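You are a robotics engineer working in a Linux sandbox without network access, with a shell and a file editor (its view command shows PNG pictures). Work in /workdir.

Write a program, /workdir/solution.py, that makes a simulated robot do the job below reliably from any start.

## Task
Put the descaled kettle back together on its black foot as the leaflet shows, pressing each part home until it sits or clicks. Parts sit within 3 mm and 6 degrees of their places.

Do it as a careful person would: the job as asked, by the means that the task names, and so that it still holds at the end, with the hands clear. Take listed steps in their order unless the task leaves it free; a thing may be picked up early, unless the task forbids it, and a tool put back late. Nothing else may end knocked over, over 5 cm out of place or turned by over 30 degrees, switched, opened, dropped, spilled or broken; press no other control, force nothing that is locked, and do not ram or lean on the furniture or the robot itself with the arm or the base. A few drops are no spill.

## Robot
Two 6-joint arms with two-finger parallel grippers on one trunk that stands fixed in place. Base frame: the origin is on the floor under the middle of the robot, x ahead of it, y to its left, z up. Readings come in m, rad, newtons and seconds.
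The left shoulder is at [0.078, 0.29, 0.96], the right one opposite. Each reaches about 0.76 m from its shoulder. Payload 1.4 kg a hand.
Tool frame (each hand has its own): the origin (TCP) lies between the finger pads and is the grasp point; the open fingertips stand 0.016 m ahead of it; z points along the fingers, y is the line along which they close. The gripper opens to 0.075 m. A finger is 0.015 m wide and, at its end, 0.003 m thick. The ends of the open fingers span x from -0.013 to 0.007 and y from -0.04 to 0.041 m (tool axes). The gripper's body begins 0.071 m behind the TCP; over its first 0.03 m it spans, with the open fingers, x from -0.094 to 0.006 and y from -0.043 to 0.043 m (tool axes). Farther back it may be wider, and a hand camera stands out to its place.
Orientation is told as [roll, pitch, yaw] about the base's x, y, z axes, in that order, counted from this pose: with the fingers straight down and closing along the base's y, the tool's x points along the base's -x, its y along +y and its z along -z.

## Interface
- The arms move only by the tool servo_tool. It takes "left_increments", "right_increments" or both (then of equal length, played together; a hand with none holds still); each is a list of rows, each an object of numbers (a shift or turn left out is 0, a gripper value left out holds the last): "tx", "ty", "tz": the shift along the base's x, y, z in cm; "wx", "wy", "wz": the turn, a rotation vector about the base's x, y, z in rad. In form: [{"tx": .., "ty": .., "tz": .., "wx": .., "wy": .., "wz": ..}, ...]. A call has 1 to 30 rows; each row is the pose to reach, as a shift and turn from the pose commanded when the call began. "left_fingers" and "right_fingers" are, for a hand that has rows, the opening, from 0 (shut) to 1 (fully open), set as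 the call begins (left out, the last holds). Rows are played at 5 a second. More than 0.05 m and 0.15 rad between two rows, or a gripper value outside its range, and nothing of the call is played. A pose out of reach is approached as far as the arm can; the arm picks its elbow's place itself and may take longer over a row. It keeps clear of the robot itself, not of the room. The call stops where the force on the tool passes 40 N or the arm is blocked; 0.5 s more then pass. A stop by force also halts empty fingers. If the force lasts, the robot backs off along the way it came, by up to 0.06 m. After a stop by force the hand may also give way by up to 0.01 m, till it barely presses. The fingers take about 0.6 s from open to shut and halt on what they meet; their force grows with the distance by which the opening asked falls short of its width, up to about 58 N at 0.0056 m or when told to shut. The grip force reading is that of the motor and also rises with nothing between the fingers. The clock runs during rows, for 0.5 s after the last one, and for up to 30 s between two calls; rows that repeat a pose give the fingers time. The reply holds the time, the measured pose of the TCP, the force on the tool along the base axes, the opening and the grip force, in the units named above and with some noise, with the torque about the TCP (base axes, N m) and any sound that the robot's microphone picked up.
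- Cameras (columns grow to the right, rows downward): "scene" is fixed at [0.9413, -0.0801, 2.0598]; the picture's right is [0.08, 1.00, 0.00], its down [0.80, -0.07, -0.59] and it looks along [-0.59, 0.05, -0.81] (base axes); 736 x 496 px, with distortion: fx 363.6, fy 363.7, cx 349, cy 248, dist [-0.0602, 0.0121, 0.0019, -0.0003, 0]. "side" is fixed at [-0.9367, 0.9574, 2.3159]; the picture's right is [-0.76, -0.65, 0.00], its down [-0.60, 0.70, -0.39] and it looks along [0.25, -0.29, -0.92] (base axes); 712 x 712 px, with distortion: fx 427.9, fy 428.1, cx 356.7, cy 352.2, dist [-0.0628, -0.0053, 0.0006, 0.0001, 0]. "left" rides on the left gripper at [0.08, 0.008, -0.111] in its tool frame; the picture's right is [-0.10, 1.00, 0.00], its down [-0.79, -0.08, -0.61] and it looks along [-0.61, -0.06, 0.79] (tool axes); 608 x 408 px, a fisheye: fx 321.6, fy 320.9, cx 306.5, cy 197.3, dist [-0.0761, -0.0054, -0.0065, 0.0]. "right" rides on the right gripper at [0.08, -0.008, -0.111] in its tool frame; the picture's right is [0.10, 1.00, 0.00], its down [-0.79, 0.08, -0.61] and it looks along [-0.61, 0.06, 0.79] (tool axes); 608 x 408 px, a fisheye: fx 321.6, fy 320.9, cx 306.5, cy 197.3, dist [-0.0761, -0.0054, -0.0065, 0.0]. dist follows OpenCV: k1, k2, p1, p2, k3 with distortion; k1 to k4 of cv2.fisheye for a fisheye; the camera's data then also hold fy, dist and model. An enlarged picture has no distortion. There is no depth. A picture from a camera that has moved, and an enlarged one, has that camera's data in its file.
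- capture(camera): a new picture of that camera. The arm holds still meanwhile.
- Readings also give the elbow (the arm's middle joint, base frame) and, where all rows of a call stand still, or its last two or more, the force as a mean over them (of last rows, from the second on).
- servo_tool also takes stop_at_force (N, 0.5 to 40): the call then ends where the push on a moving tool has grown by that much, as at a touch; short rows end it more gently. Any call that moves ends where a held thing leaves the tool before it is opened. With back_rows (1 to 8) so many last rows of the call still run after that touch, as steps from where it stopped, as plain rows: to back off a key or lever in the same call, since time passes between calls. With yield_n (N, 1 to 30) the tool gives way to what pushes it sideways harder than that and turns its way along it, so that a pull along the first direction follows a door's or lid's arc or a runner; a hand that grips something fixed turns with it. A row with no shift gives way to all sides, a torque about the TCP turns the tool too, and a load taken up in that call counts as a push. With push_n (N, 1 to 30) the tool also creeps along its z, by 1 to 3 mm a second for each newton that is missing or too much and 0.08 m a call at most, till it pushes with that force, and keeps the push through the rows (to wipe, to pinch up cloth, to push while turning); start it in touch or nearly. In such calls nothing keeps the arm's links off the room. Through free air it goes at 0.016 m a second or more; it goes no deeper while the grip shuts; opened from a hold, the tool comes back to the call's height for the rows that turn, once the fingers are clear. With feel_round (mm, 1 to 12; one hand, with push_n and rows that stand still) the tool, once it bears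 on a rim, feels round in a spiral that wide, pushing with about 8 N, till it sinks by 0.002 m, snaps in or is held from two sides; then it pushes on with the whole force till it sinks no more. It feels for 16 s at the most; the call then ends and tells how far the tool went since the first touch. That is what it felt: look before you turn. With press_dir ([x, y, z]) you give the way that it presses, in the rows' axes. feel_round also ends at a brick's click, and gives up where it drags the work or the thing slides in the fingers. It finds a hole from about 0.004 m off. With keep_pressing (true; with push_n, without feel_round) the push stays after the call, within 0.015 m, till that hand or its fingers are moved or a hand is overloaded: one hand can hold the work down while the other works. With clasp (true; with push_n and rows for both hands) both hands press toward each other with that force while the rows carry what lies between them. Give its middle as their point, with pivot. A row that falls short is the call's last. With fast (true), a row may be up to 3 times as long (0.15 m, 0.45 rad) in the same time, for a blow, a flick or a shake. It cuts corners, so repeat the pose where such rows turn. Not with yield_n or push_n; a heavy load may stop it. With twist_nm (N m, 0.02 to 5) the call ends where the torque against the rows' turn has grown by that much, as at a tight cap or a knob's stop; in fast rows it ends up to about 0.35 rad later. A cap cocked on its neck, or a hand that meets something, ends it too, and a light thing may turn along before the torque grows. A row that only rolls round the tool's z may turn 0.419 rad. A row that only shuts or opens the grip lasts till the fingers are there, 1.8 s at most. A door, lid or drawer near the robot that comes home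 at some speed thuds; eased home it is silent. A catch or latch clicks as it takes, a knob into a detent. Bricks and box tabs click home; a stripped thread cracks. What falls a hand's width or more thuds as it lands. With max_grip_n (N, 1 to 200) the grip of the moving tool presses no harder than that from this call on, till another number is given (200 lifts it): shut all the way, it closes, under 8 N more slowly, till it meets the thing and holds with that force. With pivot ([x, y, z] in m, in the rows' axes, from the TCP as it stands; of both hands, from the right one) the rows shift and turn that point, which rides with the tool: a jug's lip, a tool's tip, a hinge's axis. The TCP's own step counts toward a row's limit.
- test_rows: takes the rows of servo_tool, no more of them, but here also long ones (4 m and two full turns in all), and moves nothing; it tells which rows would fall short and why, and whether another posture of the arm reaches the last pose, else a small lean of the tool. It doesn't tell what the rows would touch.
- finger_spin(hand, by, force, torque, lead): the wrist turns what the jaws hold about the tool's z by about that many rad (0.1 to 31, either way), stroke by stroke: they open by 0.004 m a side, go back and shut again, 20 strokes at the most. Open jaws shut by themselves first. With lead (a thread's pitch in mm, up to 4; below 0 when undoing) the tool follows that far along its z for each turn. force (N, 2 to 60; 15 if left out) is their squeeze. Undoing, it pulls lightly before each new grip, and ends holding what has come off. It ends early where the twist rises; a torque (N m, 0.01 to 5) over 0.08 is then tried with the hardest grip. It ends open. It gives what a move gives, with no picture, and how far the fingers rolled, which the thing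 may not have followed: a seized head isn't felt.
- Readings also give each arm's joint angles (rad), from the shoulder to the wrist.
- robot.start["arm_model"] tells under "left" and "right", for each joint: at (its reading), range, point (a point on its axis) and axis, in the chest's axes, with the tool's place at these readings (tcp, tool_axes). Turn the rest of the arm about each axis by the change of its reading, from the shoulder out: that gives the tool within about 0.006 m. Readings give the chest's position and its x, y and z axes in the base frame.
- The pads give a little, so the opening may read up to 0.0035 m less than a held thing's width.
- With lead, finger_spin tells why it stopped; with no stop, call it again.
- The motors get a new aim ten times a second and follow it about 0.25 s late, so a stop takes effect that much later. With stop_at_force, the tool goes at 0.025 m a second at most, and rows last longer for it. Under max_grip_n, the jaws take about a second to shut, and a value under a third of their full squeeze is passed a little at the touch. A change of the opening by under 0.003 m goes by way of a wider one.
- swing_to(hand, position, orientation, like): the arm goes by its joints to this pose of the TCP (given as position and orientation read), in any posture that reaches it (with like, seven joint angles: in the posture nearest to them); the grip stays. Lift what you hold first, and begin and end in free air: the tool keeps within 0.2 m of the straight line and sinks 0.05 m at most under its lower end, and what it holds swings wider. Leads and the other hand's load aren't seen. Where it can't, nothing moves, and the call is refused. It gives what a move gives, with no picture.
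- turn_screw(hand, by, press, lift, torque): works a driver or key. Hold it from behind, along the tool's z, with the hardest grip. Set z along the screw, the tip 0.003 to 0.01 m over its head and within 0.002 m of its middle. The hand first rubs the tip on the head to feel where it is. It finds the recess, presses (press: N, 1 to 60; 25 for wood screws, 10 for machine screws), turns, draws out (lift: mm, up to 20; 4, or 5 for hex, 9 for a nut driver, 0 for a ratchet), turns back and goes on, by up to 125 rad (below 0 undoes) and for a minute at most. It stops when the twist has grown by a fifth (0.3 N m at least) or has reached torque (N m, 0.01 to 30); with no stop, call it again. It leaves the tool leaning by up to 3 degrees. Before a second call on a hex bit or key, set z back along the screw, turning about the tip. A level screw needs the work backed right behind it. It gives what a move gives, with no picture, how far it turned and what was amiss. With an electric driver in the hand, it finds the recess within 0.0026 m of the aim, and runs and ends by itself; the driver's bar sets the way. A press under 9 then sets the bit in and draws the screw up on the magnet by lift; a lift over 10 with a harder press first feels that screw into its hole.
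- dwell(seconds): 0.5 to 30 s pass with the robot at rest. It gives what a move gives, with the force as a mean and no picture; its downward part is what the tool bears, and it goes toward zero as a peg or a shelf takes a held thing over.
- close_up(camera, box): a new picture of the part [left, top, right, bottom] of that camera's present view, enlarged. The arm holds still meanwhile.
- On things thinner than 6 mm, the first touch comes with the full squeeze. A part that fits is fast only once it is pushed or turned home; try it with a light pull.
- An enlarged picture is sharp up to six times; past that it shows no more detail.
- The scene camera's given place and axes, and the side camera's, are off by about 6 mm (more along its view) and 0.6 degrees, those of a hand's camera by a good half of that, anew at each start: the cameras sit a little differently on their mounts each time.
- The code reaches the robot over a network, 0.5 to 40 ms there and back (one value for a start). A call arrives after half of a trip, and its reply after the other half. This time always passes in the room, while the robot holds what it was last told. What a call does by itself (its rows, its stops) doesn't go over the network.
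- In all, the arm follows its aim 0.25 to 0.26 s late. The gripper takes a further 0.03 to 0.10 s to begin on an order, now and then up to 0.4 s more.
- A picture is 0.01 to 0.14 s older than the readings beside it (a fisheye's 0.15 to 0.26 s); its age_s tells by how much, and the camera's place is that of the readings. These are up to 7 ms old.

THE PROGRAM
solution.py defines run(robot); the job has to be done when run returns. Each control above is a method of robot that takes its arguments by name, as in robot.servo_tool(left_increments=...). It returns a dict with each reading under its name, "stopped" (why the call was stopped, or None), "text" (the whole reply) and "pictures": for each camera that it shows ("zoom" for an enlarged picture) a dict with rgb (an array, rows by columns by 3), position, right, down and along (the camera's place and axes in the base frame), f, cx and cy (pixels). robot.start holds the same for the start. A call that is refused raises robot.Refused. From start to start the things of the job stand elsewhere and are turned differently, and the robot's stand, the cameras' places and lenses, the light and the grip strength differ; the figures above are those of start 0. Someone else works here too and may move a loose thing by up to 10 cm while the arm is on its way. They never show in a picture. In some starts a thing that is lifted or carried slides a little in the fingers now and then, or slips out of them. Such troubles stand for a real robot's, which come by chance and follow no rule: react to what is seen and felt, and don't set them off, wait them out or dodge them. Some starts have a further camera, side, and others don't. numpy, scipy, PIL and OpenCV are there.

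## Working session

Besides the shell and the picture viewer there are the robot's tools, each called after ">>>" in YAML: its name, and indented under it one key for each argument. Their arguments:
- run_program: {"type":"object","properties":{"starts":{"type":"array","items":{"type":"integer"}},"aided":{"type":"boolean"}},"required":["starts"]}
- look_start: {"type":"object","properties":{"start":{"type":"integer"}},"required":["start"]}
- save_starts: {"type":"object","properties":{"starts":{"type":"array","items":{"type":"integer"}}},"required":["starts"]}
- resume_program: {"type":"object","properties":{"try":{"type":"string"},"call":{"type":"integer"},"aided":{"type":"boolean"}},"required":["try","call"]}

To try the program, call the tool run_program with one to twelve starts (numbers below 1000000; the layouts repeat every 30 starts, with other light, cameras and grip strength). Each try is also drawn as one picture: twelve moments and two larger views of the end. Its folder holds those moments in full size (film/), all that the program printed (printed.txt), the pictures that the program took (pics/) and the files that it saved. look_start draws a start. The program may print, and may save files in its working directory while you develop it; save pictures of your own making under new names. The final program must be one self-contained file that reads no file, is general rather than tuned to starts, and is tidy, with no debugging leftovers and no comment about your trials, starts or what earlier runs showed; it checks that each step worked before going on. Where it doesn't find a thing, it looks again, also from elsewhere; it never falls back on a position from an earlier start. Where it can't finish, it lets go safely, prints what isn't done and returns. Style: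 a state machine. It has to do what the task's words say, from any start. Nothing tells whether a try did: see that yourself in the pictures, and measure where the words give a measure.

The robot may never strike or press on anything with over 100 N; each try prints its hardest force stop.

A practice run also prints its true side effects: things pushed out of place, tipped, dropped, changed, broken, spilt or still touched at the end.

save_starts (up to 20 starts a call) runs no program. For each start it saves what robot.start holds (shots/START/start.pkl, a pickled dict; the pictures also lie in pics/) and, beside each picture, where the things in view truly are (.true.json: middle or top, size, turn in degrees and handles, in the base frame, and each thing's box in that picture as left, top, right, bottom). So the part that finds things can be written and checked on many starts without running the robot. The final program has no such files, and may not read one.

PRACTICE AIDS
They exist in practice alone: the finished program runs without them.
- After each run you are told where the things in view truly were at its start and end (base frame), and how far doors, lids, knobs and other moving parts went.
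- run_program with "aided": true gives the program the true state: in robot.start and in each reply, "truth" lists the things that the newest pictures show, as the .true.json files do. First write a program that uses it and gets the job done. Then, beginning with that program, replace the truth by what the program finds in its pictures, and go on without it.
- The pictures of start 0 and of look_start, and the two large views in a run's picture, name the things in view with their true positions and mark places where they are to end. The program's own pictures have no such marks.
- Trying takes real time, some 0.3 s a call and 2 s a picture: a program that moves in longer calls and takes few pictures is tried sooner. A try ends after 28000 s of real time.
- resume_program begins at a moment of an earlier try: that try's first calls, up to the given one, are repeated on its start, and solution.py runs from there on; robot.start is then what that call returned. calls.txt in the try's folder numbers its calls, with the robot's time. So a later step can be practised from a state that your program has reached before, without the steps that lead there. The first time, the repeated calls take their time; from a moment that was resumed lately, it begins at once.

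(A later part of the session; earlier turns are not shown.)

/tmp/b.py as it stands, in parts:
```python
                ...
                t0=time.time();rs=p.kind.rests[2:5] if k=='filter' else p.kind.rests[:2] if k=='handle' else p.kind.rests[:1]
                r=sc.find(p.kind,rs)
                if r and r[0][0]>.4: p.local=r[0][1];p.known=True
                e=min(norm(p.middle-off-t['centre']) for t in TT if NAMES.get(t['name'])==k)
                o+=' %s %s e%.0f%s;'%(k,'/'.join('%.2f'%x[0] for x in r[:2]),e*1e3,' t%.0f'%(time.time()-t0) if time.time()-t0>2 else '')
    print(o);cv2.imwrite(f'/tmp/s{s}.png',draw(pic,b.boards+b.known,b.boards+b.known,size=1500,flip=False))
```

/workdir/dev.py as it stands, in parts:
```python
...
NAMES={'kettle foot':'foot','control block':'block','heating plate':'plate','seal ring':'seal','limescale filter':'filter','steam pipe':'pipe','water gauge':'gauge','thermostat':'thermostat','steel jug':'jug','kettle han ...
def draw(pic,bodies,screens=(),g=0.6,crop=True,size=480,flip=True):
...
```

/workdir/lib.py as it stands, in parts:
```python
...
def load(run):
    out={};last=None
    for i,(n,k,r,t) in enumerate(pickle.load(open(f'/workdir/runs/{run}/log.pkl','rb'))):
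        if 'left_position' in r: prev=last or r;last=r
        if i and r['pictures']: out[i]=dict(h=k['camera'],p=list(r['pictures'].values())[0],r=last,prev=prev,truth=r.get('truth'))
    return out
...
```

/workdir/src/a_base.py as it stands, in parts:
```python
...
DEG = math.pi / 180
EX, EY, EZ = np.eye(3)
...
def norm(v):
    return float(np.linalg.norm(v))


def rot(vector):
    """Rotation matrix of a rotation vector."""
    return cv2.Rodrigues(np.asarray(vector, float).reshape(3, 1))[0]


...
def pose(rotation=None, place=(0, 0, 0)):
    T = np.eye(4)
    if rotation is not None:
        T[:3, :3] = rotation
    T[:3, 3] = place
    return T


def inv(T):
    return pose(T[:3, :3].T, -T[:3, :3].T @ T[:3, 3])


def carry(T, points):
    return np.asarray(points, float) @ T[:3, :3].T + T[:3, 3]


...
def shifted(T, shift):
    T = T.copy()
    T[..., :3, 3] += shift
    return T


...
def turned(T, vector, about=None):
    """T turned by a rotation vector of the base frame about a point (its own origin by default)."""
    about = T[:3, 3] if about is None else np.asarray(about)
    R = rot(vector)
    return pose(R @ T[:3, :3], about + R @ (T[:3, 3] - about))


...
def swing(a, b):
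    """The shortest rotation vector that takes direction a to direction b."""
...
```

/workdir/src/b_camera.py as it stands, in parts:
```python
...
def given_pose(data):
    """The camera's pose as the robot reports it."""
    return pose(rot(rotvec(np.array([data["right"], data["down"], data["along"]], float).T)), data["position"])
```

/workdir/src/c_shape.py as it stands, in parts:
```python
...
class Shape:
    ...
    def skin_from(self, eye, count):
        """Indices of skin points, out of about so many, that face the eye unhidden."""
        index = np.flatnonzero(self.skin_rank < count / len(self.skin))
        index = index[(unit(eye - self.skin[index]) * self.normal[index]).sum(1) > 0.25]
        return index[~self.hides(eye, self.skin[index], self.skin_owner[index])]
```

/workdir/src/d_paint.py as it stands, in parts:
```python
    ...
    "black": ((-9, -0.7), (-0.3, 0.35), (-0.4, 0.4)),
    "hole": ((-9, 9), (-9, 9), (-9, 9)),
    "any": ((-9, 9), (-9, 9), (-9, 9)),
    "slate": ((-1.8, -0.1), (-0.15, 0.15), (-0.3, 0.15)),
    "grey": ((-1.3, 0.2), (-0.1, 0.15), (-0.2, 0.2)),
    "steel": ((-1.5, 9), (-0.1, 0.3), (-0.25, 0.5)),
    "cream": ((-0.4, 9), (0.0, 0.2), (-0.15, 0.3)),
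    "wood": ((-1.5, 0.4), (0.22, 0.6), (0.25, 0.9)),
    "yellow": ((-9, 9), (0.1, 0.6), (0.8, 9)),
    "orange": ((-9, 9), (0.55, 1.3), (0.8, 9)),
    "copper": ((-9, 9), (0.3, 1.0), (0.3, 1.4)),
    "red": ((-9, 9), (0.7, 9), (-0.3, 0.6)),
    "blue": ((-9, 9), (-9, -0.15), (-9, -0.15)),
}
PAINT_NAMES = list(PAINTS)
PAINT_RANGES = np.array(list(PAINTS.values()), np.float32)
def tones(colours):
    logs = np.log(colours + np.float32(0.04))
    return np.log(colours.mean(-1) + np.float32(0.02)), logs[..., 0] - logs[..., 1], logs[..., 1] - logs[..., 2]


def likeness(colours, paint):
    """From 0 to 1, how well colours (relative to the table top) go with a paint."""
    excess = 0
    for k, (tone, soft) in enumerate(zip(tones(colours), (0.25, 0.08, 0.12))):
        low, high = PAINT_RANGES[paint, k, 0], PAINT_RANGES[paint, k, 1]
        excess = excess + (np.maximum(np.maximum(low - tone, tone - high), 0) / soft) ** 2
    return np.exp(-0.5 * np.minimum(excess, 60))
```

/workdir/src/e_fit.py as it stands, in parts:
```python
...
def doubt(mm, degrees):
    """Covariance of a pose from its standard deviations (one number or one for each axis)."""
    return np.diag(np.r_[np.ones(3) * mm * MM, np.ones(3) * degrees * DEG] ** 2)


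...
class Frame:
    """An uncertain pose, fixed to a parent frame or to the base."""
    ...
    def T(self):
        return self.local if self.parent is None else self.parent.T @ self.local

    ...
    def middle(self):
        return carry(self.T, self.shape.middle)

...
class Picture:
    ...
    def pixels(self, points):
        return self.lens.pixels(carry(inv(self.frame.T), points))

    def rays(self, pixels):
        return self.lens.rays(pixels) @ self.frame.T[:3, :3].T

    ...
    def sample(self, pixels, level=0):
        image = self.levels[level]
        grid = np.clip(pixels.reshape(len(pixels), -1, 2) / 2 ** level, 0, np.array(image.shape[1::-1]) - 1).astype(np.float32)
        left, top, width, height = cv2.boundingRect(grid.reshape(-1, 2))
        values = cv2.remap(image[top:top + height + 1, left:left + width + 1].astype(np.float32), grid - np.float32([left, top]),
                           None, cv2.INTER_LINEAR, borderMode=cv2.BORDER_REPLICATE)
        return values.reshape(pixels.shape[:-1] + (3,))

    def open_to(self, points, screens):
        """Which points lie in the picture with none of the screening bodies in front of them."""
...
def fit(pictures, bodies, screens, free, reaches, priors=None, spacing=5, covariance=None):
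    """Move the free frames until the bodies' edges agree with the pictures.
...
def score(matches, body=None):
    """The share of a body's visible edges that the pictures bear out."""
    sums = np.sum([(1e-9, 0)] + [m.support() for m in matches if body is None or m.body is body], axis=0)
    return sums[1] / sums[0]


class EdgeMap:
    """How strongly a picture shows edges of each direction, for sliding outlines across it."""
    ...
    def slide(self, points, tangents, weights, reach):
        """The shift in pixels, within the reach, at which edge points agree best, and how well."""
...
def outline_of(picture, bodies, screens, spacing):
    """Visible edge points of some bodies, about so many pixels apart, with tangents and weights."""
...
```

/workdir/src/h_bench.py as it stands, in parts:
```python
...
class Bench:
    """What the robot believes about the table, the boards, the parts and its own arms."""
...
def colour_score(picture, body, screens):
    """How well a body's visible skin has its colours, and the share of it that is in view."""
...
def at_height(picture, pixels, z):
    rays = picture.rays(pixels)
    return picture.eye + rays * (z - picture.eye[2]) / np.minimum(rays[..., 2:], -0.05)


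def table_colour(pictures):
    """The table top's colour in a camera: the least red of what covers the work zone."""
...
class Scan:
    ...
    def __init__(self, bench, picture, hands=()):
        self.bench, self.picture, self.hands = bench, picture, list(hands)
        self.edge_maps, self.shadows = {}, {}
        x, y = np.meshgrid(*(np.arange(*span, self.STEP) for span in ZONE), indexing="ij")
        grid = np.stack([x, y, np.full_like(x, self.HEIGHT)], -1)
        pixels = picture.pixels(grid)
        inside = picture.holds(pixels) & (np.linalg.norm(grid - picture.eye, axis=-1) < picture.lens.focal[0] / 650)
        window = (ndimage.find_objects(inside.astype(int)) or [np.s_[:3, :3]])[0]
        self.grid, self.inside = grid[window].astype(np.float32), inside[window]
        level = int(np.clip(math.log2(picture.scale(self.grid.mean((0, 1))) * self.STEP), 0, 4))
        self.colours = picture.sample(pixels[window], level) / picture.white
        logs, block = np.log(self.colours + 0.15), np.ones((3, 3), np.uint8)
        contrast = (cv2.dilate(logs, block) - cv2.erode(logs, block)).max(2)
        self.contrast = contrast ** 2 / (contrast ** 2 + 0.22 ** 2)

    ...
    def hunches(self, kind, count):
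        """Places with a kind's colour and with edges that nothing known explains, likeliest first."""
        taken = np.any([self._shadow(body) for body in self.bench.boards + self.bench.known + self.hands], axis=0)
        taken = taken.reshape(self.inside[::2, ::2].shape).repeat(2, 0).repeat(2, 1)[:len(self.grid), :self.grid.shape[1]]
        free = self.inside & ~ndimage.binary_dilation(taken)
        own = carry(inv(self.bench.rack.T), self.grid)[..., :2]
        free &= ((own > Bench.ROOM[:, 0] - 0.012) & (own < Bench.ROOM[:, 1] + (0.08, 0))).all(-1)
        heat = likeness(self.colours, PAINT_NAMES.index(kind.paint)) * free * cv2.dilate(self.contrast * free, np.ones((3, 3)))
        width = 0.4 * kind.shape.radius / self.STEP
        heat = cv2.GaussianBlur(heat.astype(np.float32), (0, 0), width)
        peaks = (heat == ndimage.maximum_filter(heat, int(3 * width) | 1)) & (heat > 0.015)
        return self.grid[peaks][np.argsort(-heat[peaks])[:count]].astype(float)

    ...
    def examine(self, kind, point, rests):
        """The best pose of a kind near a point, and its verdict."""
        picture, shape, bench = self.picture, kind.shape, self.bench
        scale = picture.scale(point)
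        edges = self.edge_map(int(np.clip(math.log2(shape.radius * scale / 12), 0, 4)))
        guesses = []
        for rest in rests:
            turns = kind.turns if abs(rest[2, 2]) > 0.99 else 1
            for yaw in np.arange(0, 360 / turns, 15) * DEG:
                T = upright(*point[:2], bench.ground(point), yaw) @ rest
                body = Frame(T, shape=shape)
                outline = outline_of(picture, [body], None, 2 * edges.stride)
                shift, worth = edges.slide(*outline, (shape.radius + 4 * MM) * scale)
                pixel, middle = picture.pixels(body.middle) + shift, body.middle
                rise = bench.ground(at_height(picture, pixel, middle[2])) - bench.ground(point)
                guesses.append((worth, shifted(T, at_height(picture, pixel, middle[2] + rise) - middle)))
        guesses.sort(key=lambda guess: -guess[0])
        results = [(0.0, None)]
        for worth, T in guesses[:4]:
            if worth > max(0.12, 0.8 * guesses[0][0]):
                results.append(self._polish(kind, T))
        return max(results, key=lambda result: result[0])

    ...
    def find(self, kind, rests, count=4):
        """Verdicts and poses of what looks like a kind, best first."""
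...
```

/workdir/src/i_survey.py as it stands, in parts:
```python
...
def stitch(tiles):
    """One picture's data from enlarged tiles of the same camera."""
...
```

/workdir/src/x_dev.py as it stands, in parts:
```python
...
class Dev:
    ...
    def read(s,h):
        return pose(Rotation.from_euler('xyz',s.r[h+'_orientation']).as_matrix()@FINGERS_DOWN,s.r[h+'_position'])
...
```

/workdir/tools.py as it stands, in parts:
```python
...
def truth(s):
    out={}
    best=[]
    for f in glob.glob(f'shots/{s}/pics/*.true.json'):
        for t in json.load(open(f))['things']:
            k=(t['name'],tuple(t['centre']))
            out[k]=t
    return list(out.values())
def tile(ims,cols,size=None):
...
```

View /tmp/s0.png

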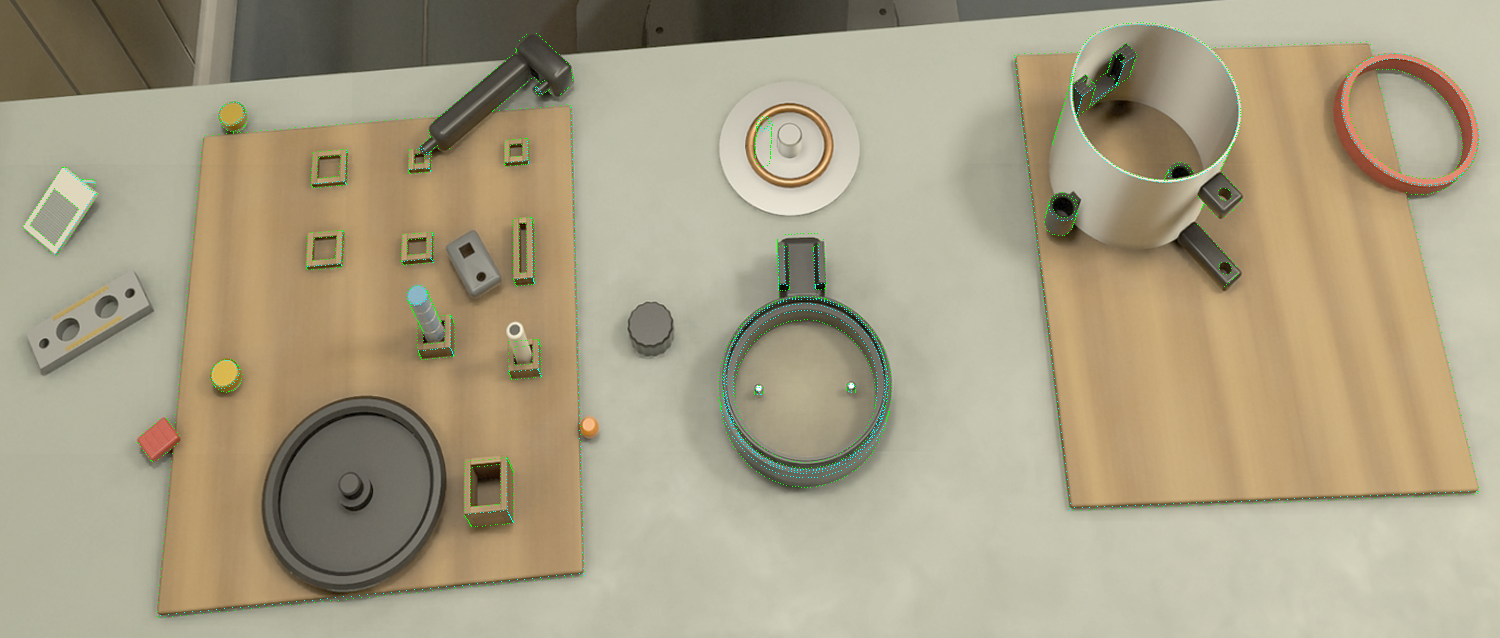

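```bash
cd /workdir && cat > /tmp/c.py <<'E'
exec(open('/workdir/dev.py').read())
C={};SC={};ims=[]
for s in (0,3,5,6,9,10,12,14,17,18):
    D=pickle.load(open(f'runs/009_start{s}/survey.pkl','rb'))
    class R: start=D['start']
    b=Bench(R);pic=Picture(stitch(D['tiles']),Frame(given_pose(D['tiles'][0]),None,doubt(8,.6)),(1,1,1));pic.white=table_colour([pic])
    TT=[t for t in truth(s) if t['tilt']==0 and t['name'] in NAMES];B=[]
    for t in TT:
        sh=b.kinds[NAMES[t['name']]].shape;Rz=rot(EZ*t['yaw']*DEG);B.append(Frame(pose(Rz,np.array(t['centre'])-Rz@sh.middle),None,doubt(1,1),sh));B[-1].n=NAMES[t['name']]
    t=[t for t in TT if t['name']=='steam pipe'][0];Rz=rot(EZ*(t['yaw']+90)*DEG);b.rack.local=pose(Rz,np.array([*t['centre'][:2],.74])-Rz@[.025,.1,0]);b.rack.n='rack';b.rack.covariance=LEVEL;B.append(b.rack)
    o=outline_of(pic,B,B,4);sh,_=EdgeMap(pic,1).slide(*o,60);c=pic.pixels(o[0]).mean(0);pic.frame.local=turned(pic.frame.local,swing(pic.rays(c+sh),pic.rays(c)),pic.eye)
    fit([pic],B,B,[pic.frame],[8,4,2])
    for x in B:
        m,_=fit([pic],[x],B,[x],[2,1.5,1],spacing=3);SC.setdefault(x.n,[]).append((score(m),colour_score(pic,x,B)[0]))
        i=x.shape.skin_from(carry(inv(x.T),pic.eye),800);p=carry(x.T,x.shape.skin[i]);ok=pic.open_to(p,[y for y in B if y is not x])
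        to=np.array(tones(pic.sample(pic.pixels(p))/pic.white)).T
        for pa in set(x.shape.skin_paint[i]): C.setdefault((x.n,PAINT_NAMES[pa]),[]).append(to[ok&(x.shape.skin_paint[i]==pa)])
        if s==0 and x.n in('lid','plate','knob','block','switch','foot'): ims.append(draw(pic,[x],B,size=330,flip=False))
    g=carry(b.rack.T,np.array(list(itertools.product(np.arange(-.18,.2,.02),np.r_[-.28:-.15:.02,.15:.44:.02],[0]))));C.setdefault(('table',''),[]).append(np.array(tones(pic.sample(pic.pixels(g))/pic.white)).T[pic.open_to(g,B)])
for k,v in C.items():
    if k[1] not in('hole',): print(k,*np.percentile(np.vstack(v),[10,50,90],axis=0).T)
print({k:(np.min(v,0).round(2).tolist(),np.mean(v,0).round(2).tolist()) for k,v in SC.items()})
cv2.imwrite('/tmp/a.png',tile(ims,3,(330,330)))
E
python3 /tmp/c.py
```

```text
('foot', 'black') [-2.26 -1.55 -0.69] [-0.    0.05  0.13] [-0.04  0.05  0.23]
('foot', 'any') [-0.58 -0.31 -0.16] [0.07 0.09 0.1 ] [0.05 0.1  0.13]
('block', 'yellow') [-0.52 -0.25  0.49] [0.03 0.24 0.26] [0.16 0.65 0.8 ]
('block', 'grey') [-1.11 -0.21 -0.04] [0.02 0.04 0.15] [-0.06 -0.02  0.19]
('plate', 'copper') [-1.16 -0.63  0.13] [0.23 0.41 0.53] [0.18 0.43 0.78]
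('plate', 'steel') [-0.51  0.07  0.5 ] [0.02 0.04 0.1 ] [-0.07 -0.02  0.04]
('pipe', 'cream') [-0.44 -0.18  0.2 ] [0.07 0.11 0.15] [0.02 0.08 0.16]
('gauge', 'blue') [-0.76 -0.52  0.03] [-0.33 -0.13  0.04] [-0.31 -0.2  -0.04]
('thermostat', 'yellow') [-0.98 -0.54 -0.19] [0.18 0.29 0.4 ] [0.5  1.09 1.37]
('thermostat', 'steel') [-0.91 -0.65 -0.43] [0.04 0.1  0.25] [0.03 0.14 0.32]
('jug', 'black') [-2.55 -1.79 -0.89] [0.02 0.1  0.27] [-0.01  0.1   0.41]
('jug', 'steel') [-0.99 -0.47 -0.06] [0.03 0.09 0.21] [-0.01  0.06  0.23]
('switch', 'slate') [-1.13 -0.57 -0.29] [0.01 0.03 0.08] [-0.07 -0.05  0.05]
('lens', 'orange') [-0.75 -0.39 -0.08] [0.39 0.61 0.7 ] [0.34 0.89 1.59]
('cap', 'red') [-1.16 -0.48 -0.01] [0.45 1.   1.17] [-0.03  0.12  0.31]
('lid', 'black') [-2.64 -1.37 -0.79] [0.03 0.05 0.12] [-0.04  0.01  0.14]
('knob', 'black') [-2.2  -1.26 -0.66] [0.02 0.07 0.34] [-0.05  0.04  0.44]
('rack', 'wood') [-1.27 -0.46 -0.28] [0.26 0.3  0.38] [0.28 0.36 0.6 ]
('table', '') [-0.16 -0.01  0.07] [-0.01  0.    0.01] [-0.01  0.    0.02]
('seal', 'red') [-1.44 -1.   -0.21] [0.77 0.94 1.13] [0.1  0.28 0.51]
{'foot': ([0.58, 0.89], [0.68, 0.97]), 'block': ([0.52, 0.81], [0.62, 0.94]), 'plate': ([0.69, 0.94], [0.81, 0.98]), 'pipe': ([0.83, 0.9], [0.89, 0.97]), 'gauge': ([0.2, 0.19], [0.7, 0.64]), 'thermostat': ([0.1, 0.12], [0.73, 0.83]), 'jug': ([0.66, 0.96], [0.69, 0.98]), 'switch': ([0.57, 0.97], [0.74, 0.99]), 'lens': ([0.62, 0.35], [0.81, 0.68]), 'cap': ([0.7, 0.15], [0.9, 0.74]), 'lid': ([0.67, 0.92], [0.69, 0.99]), 'knob': ([0.62, 0.75], [0.83, 0.92]), 'rack': ([0.68, 0.92], [0.75, 0.95]), 'seal': ([0.9, 0.9], [0.92, 0.95])}
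```

```bash
cd /workdir && python3 - <<'E'
s=open('/workdir/src/d_paint.py').read()
a=s.index('    "black"');b=s.index('}\nPAINT_NAMES')
s=s[:a]+'''    "hole": ((-9, 9), (-9, 9), (-9, 9)),
    "any": ((-9, 9), (-9, 9), (-9, 9)),
    "black": ((-9, -0.75), (-0.1, 0.25), (-0.2, 0.35)),
    "slate": ((-1.5, -0.25), (-0.03, 0.1), (-0.15, 0.05)),
    "grey": ((-1.3, 0.05), (-0.02, 0.13), (-0.12, 0.15)),
    "steel": ((-1.3, 9), (-0.02, 0.22), (-0.12, 0.26)),
    "cream": ((-0.5, 9), (0.04, 0.17), (-0.05, 0.2)),
    "wood": ((-1.5, 0.2), (0.24, 0.42), (0.26, 0.65)),
    "yellow": ((-1.3, 9), (0.12, 0.42), (0.75, 9)),
    "orange": ((-1.2, 9), (0.52, 0.9), (0.7, 9)),
    "copper": ((-9, 9), (0.3, 0.7), (0.2, 1.0)),
    "red": ((-9, 9), (0.7, 9), (-0.15, 0.55)),
    "blue": ((-9, 9), (-9, -0.12), (-9, -0.12)),
'''+s[b:]
s+='''

def bareness(colours):
    """From 0 to 1, how much colours look like the bare table or a bare board."""
    bright, red, green = tones(colours)
    table = np.exp(-(red / 0.03) ** 2 - (green / 0.05) ** 2 - (bright / 0.55) ** 4)
    return np.maximum(table, np.exp(-((red - 0.3) / 0.09) ** 4 - ((green - 0.38) / 0.2) ** 4 - ((bright + 0.5) / 0.55) ** 4))
'''
open('/workdir/src/d_paint.py','w').write(s)
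s=open('/workdir/src/h_bench.py').read()
s=s.replace("        heat = likeness(self.colours, PAINT_NAMES.index(kind.paint)) * free * cv2.dilate(self.contrast * free, np.ones((3, 3)))\n","        heat = likeness(self.colours, PAINT_NAMES.index(kind.paint)) * free * self.covered\n        heat *= 0.15 + cv2.dilate(self.contrast * free, np.ones((3, 3)))\n")
s=s.replace("        logs, block =","        self.covered = 1 - 0.95 * bareness(self.colours)\n        logs, block =")
s=s.replace("Bench.ROOM[:, 0] - 0.012","Bench.ROOM[:, 0] - 0.004")
s=s.replace("""                guesses.append((worth, shifted(T, at_height(picture, pixel, middle[2] + rise) - middle)))
""","""                body.local = shifted(T, at_height(picture, pixel, middle[2] + rise) - middle)
                guesses.append((worth * (0.3 + 0.7 * colour_score(picture, body, [])[0]), body.T))
""")
open('/workdir/src/h_bench.py','w').write(s)
s=open('/tmp/b.py').read()
s=s.replace("e=min(norm(p.middle-off-t['centre']) for t in TT if NAMES.get(t['name'])==k)","er=lambda m:min([norm(m-off-t['centre']) for t in TT if NAMES.get(t['name'])==k]+[.999]);e=er(p.middle)\n                if e>.016: print('  MISS',k,[(round(x[0],2).__float__(),x[1] is not None and int(1e3*er(x[1][:3,3]))) for x in r],[int(er(h)*1e3) for h in hs])").replace("r=sc.find(p.kind,rs)","hs=sc.hunches(p.kind,6);r=sc.find(p.kind,rs)")
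s=s.replace("o+=' %s %s e%.0f%s;'%(k,'/'.join('%.2f'%x[0] for x in r[:2]),e*1e3,' t%.0f'%(time.time()-t0) if time.time()-t0>2 else '')","o+=' %s %s'%(k[:4],'/'.join('%.0f'%(100*x[0]) for x in r[:2]))")
open('/tmp/b.py','w').write(s)
E
time python3 /tmp/b.py 0 3 5 9
```

```text
0 [155.16 155.14 129.06] [2689 1182] [np.float64(0.69), np.float64(0.82)] 0.9
  MISS plate [(0.16, 209), (0.16, 239), (0.12, 262), (0.12, 241)] [240, 289, 213, 242, 604, 418]
  MISS pipe [(0.43, 253), (0.36, 296), (0.33, 249), (0.24, 243)] [230, 266, 235, 226, 236, 320]
  MISS knob [(0.3, 316), (0.24, 137), (0.0, False), (0.0, False)] [358, 323, 301, 144, 13, 496]
  MISS lens [(0.37, 9), (0.0, False), (0.0, False), (0.0, False)] [9, 213, 202, 259, 258, 226]
  MISS filter [(0.41, 571), (0.39, 532), (0.38, 451), (0.37, 408)] [518, 592, 481, 444, 522, 376]
  MISS block [(0.25, 285), (0.23, 442), (0.23, 327), (0.19, 401)] [304, 331, 388, 448, 13, 501]
  MISS switch [(0.38, 295), (0.37, 282), (0.31, 293), (0.28, 319)] [304, 326, 303, 278, 249, 284]
 seal 93 lid 69/37 foot 58/19 plat 16/16 jug 72/0 hand 68/22 gaug 61/0 pipe 43/36 knob 30/24 cap 96 ther 72/59 ther 59/0 lens 37/0 filt 41/39 bloc 25/23 swit 38/37
3 [149.5  152.41 122.62] [2194  945] [np.float64(0.7), np.float64(0.71)] 0.8
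  MISS plate [(0.0, False), (0.0, False), (0.0, False), (0.0, False)] [304, 808, 477, 838, 882, 13]
  MISS pipe [(0.45, 364), (0.36, 355), (0.27, 291), (0.21, 336)] [277, 310, 295, 292, 406, 393]
  MISS knob [(0.3, 482), (0.0, False), (0.0, False), (0.0, False)] [432, 445, 432, 469, 471, 452]
  MISS filter [(0.35, 252), (0.32, 252), (0.31, 100), (0.25, 111)] [163, 319, 97, 266, 198, 337]
  MISS block [(0.3, 512), (0.23, 465), (0.22, 570), (0.12, 155)] [434, 483, 204, 529, 171, 16]
 seal 90 lid 67/41 foot 80/21 plat 0/0 jug 71/24 hand 68/40 gaug 91 pipe 45/36 knob 30/0 cap 92 ther 80/57 ther 57/0 lens 73 filt 35/32 bloc 30/23 swit 78/39
5 [122.01 124.06 102.14] [2022 1774] [np.float64(0.58), np.float64(0.61)] 0.7
  MISS gauge [(0.62, 56), (0.0, False), (0.0, False), (0.0, False)] [113, 144, 650, 826, 194, 268]
  MISS pipe [(0.37, 307), (0.05, 250), (0.0, False), (0.0, False)] [314, 246, 213, 183, 75, 84]
  MISS lens [(0.77, 999)] [999]
 seal 90 lid 72/61 foot 71/20 plat 77/16 jug 72 hand 72/65 gaug 62/0 pipe 37/5 knob 78/29 cap 97 ther 80 ther 93 lens 77 filt 87/54 bloc 54/24 swit 55/32
9 [102.69 106.14  86.55] [2034 1783] [np.float64(0.4), np.float64(0.42)] 0.7
  MISS seal [(0.91, 23)] [56, 41, 778, 707, 986]
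  MISS jug [(0.66, 81), (0.24, 802), (0.18, 855), (0.18, 331)] [777, 122, 461, 865, 245, 689]
  MISS gauge [(0.57, 54), (0.0, False), (0.0, False), (0.0, False)] [109, 230, 272, 243, 309, 728]
  MISS pipe [(0.35, 276), (0.32, 275), (0.31, 327), (0.18, 283)] [327, 299, 246, 286, 374, 407]
  MISS knob [(0.41, 317), (0.3, 528), (0.0, False), (0.0, False)] [320, 209, 488, 252, 436, 233]
  MISS filter [(0.38, 430), (0.37, 508), (0.34, 488), (0.31, 528)] [515, 553, 436, 482, 609, 642]
  MISS block [(0.23, 581), (0.21, 420), (0.2, 417), (0.19, 442)] [424, 581, 484, 426, 482, 433]
  MISS switch [(0.51, 325), (0.41, 494), (0.39, 490), (0.35, 504)] [498, 461, 342, 511, 343, 522]
 seal 91 lid 60/30 foot 65/14 plat 70/11 jug 66/24 hand 66/57 gaug 57/0 pipe 35/32 knob 41/30 cap 93 ther 84 ther 52/0 lens 78 filt 38/37 bloc 23/21 swit 51/41
real	0m22.325s
user	0m20.920s
sys	0m1.580s
```

```bash
cd /workdir && ls -la . src && wc -l src/*.py
```

```text
.:
total 264
drwxr-xr-x  7 agent agent   4096 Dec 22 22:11 .
drwxr-xr-x 22 root  root    4096 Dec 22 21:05 ..
-rw-r--r--  1 agent agent 115734 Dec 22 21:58 camtruth.pkl
-rw-r--r--  1 agent agent   2371 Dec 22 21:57 camtruth.py
-rw-r--r--  1 agent agent   1469 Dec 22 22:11 dev.py
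-rw-r--r--  1 agent agent   4819 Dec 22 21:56 dims.json
-rw-r--r--  1 agent agent   2547 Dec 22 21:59 fiterr.py
-rw-r--r--  1 agent agent   4866 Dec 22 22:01 lib.py
drwxr-xr-x  2 agent agent   4096 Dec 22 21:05 pics
-rw-r--r--  1 agent agent   7115 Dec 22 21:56 pmodels.py
drwxr-xr-x 22 agent agent   4096 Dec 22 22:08 runs
-rw-r--r--  1 agent agent   3417 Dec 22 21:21 sfm.py
drwxr-xr-x 22 agent agent   4096 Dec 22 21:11 shots
-rw-r--r--  1 agent agent  60793 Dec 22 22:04 solution.py
drwxr-xr-x  2 agent agent   4096 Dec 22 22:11 src
drwxr-xr-x  3 agent agent   4096 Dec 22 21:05 start0
-rw-r--r--  1 agent agent   2315 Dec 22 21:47 tools.py
-rw-r--r--  1 agent agent  10824 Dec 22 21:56 views.pkl

src:
total 108
drwxr-xr-x 2 agent agent  4096 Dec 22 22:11 .
drwxr-xr-x 7 agent agent  4096 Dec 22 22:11 ..
-rw-r--r-- 1 agent agent  6874 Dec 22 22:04 a_base.py
-rw-r--r-- 1 agent agent  2258 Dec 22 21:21 b_camera.py
-rw-r--r-- 1 agent agent 12537 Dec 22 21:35 c_shape.py
-rw-r--r-- 1 agent agent  1901 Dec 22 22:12 d_paint.py
-rw-r--r-- 1 agent agent 14327 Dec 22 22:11 e_fit.py
-rw-r--r-- 1 agent agent 12621 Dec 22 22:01 f_parts.py
-rw-r--r-- 1 agent agent  9861 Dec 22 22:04 g_arm.py
-rw-r--r-- 1 agent agent 10809 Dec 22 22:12 h_bench.py
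-rw-r--r-- 1 agent agent   852 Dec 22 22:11 i_survey.py
-rw-r--r-- 1 agent agent  4322 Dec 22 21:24 x_dev.py
  183 src/a_base.py
   54 src/b_camera.py
  225 src/c_shape.py
   43 src/d_paint.py
  281 src/e_fit.py
  242 src/f_parts.py
  181 src/g_arm.py
  205 src/h_bench.py
   15 src/i_survey.py
   76 src/x_dev.py
 1505 total
```

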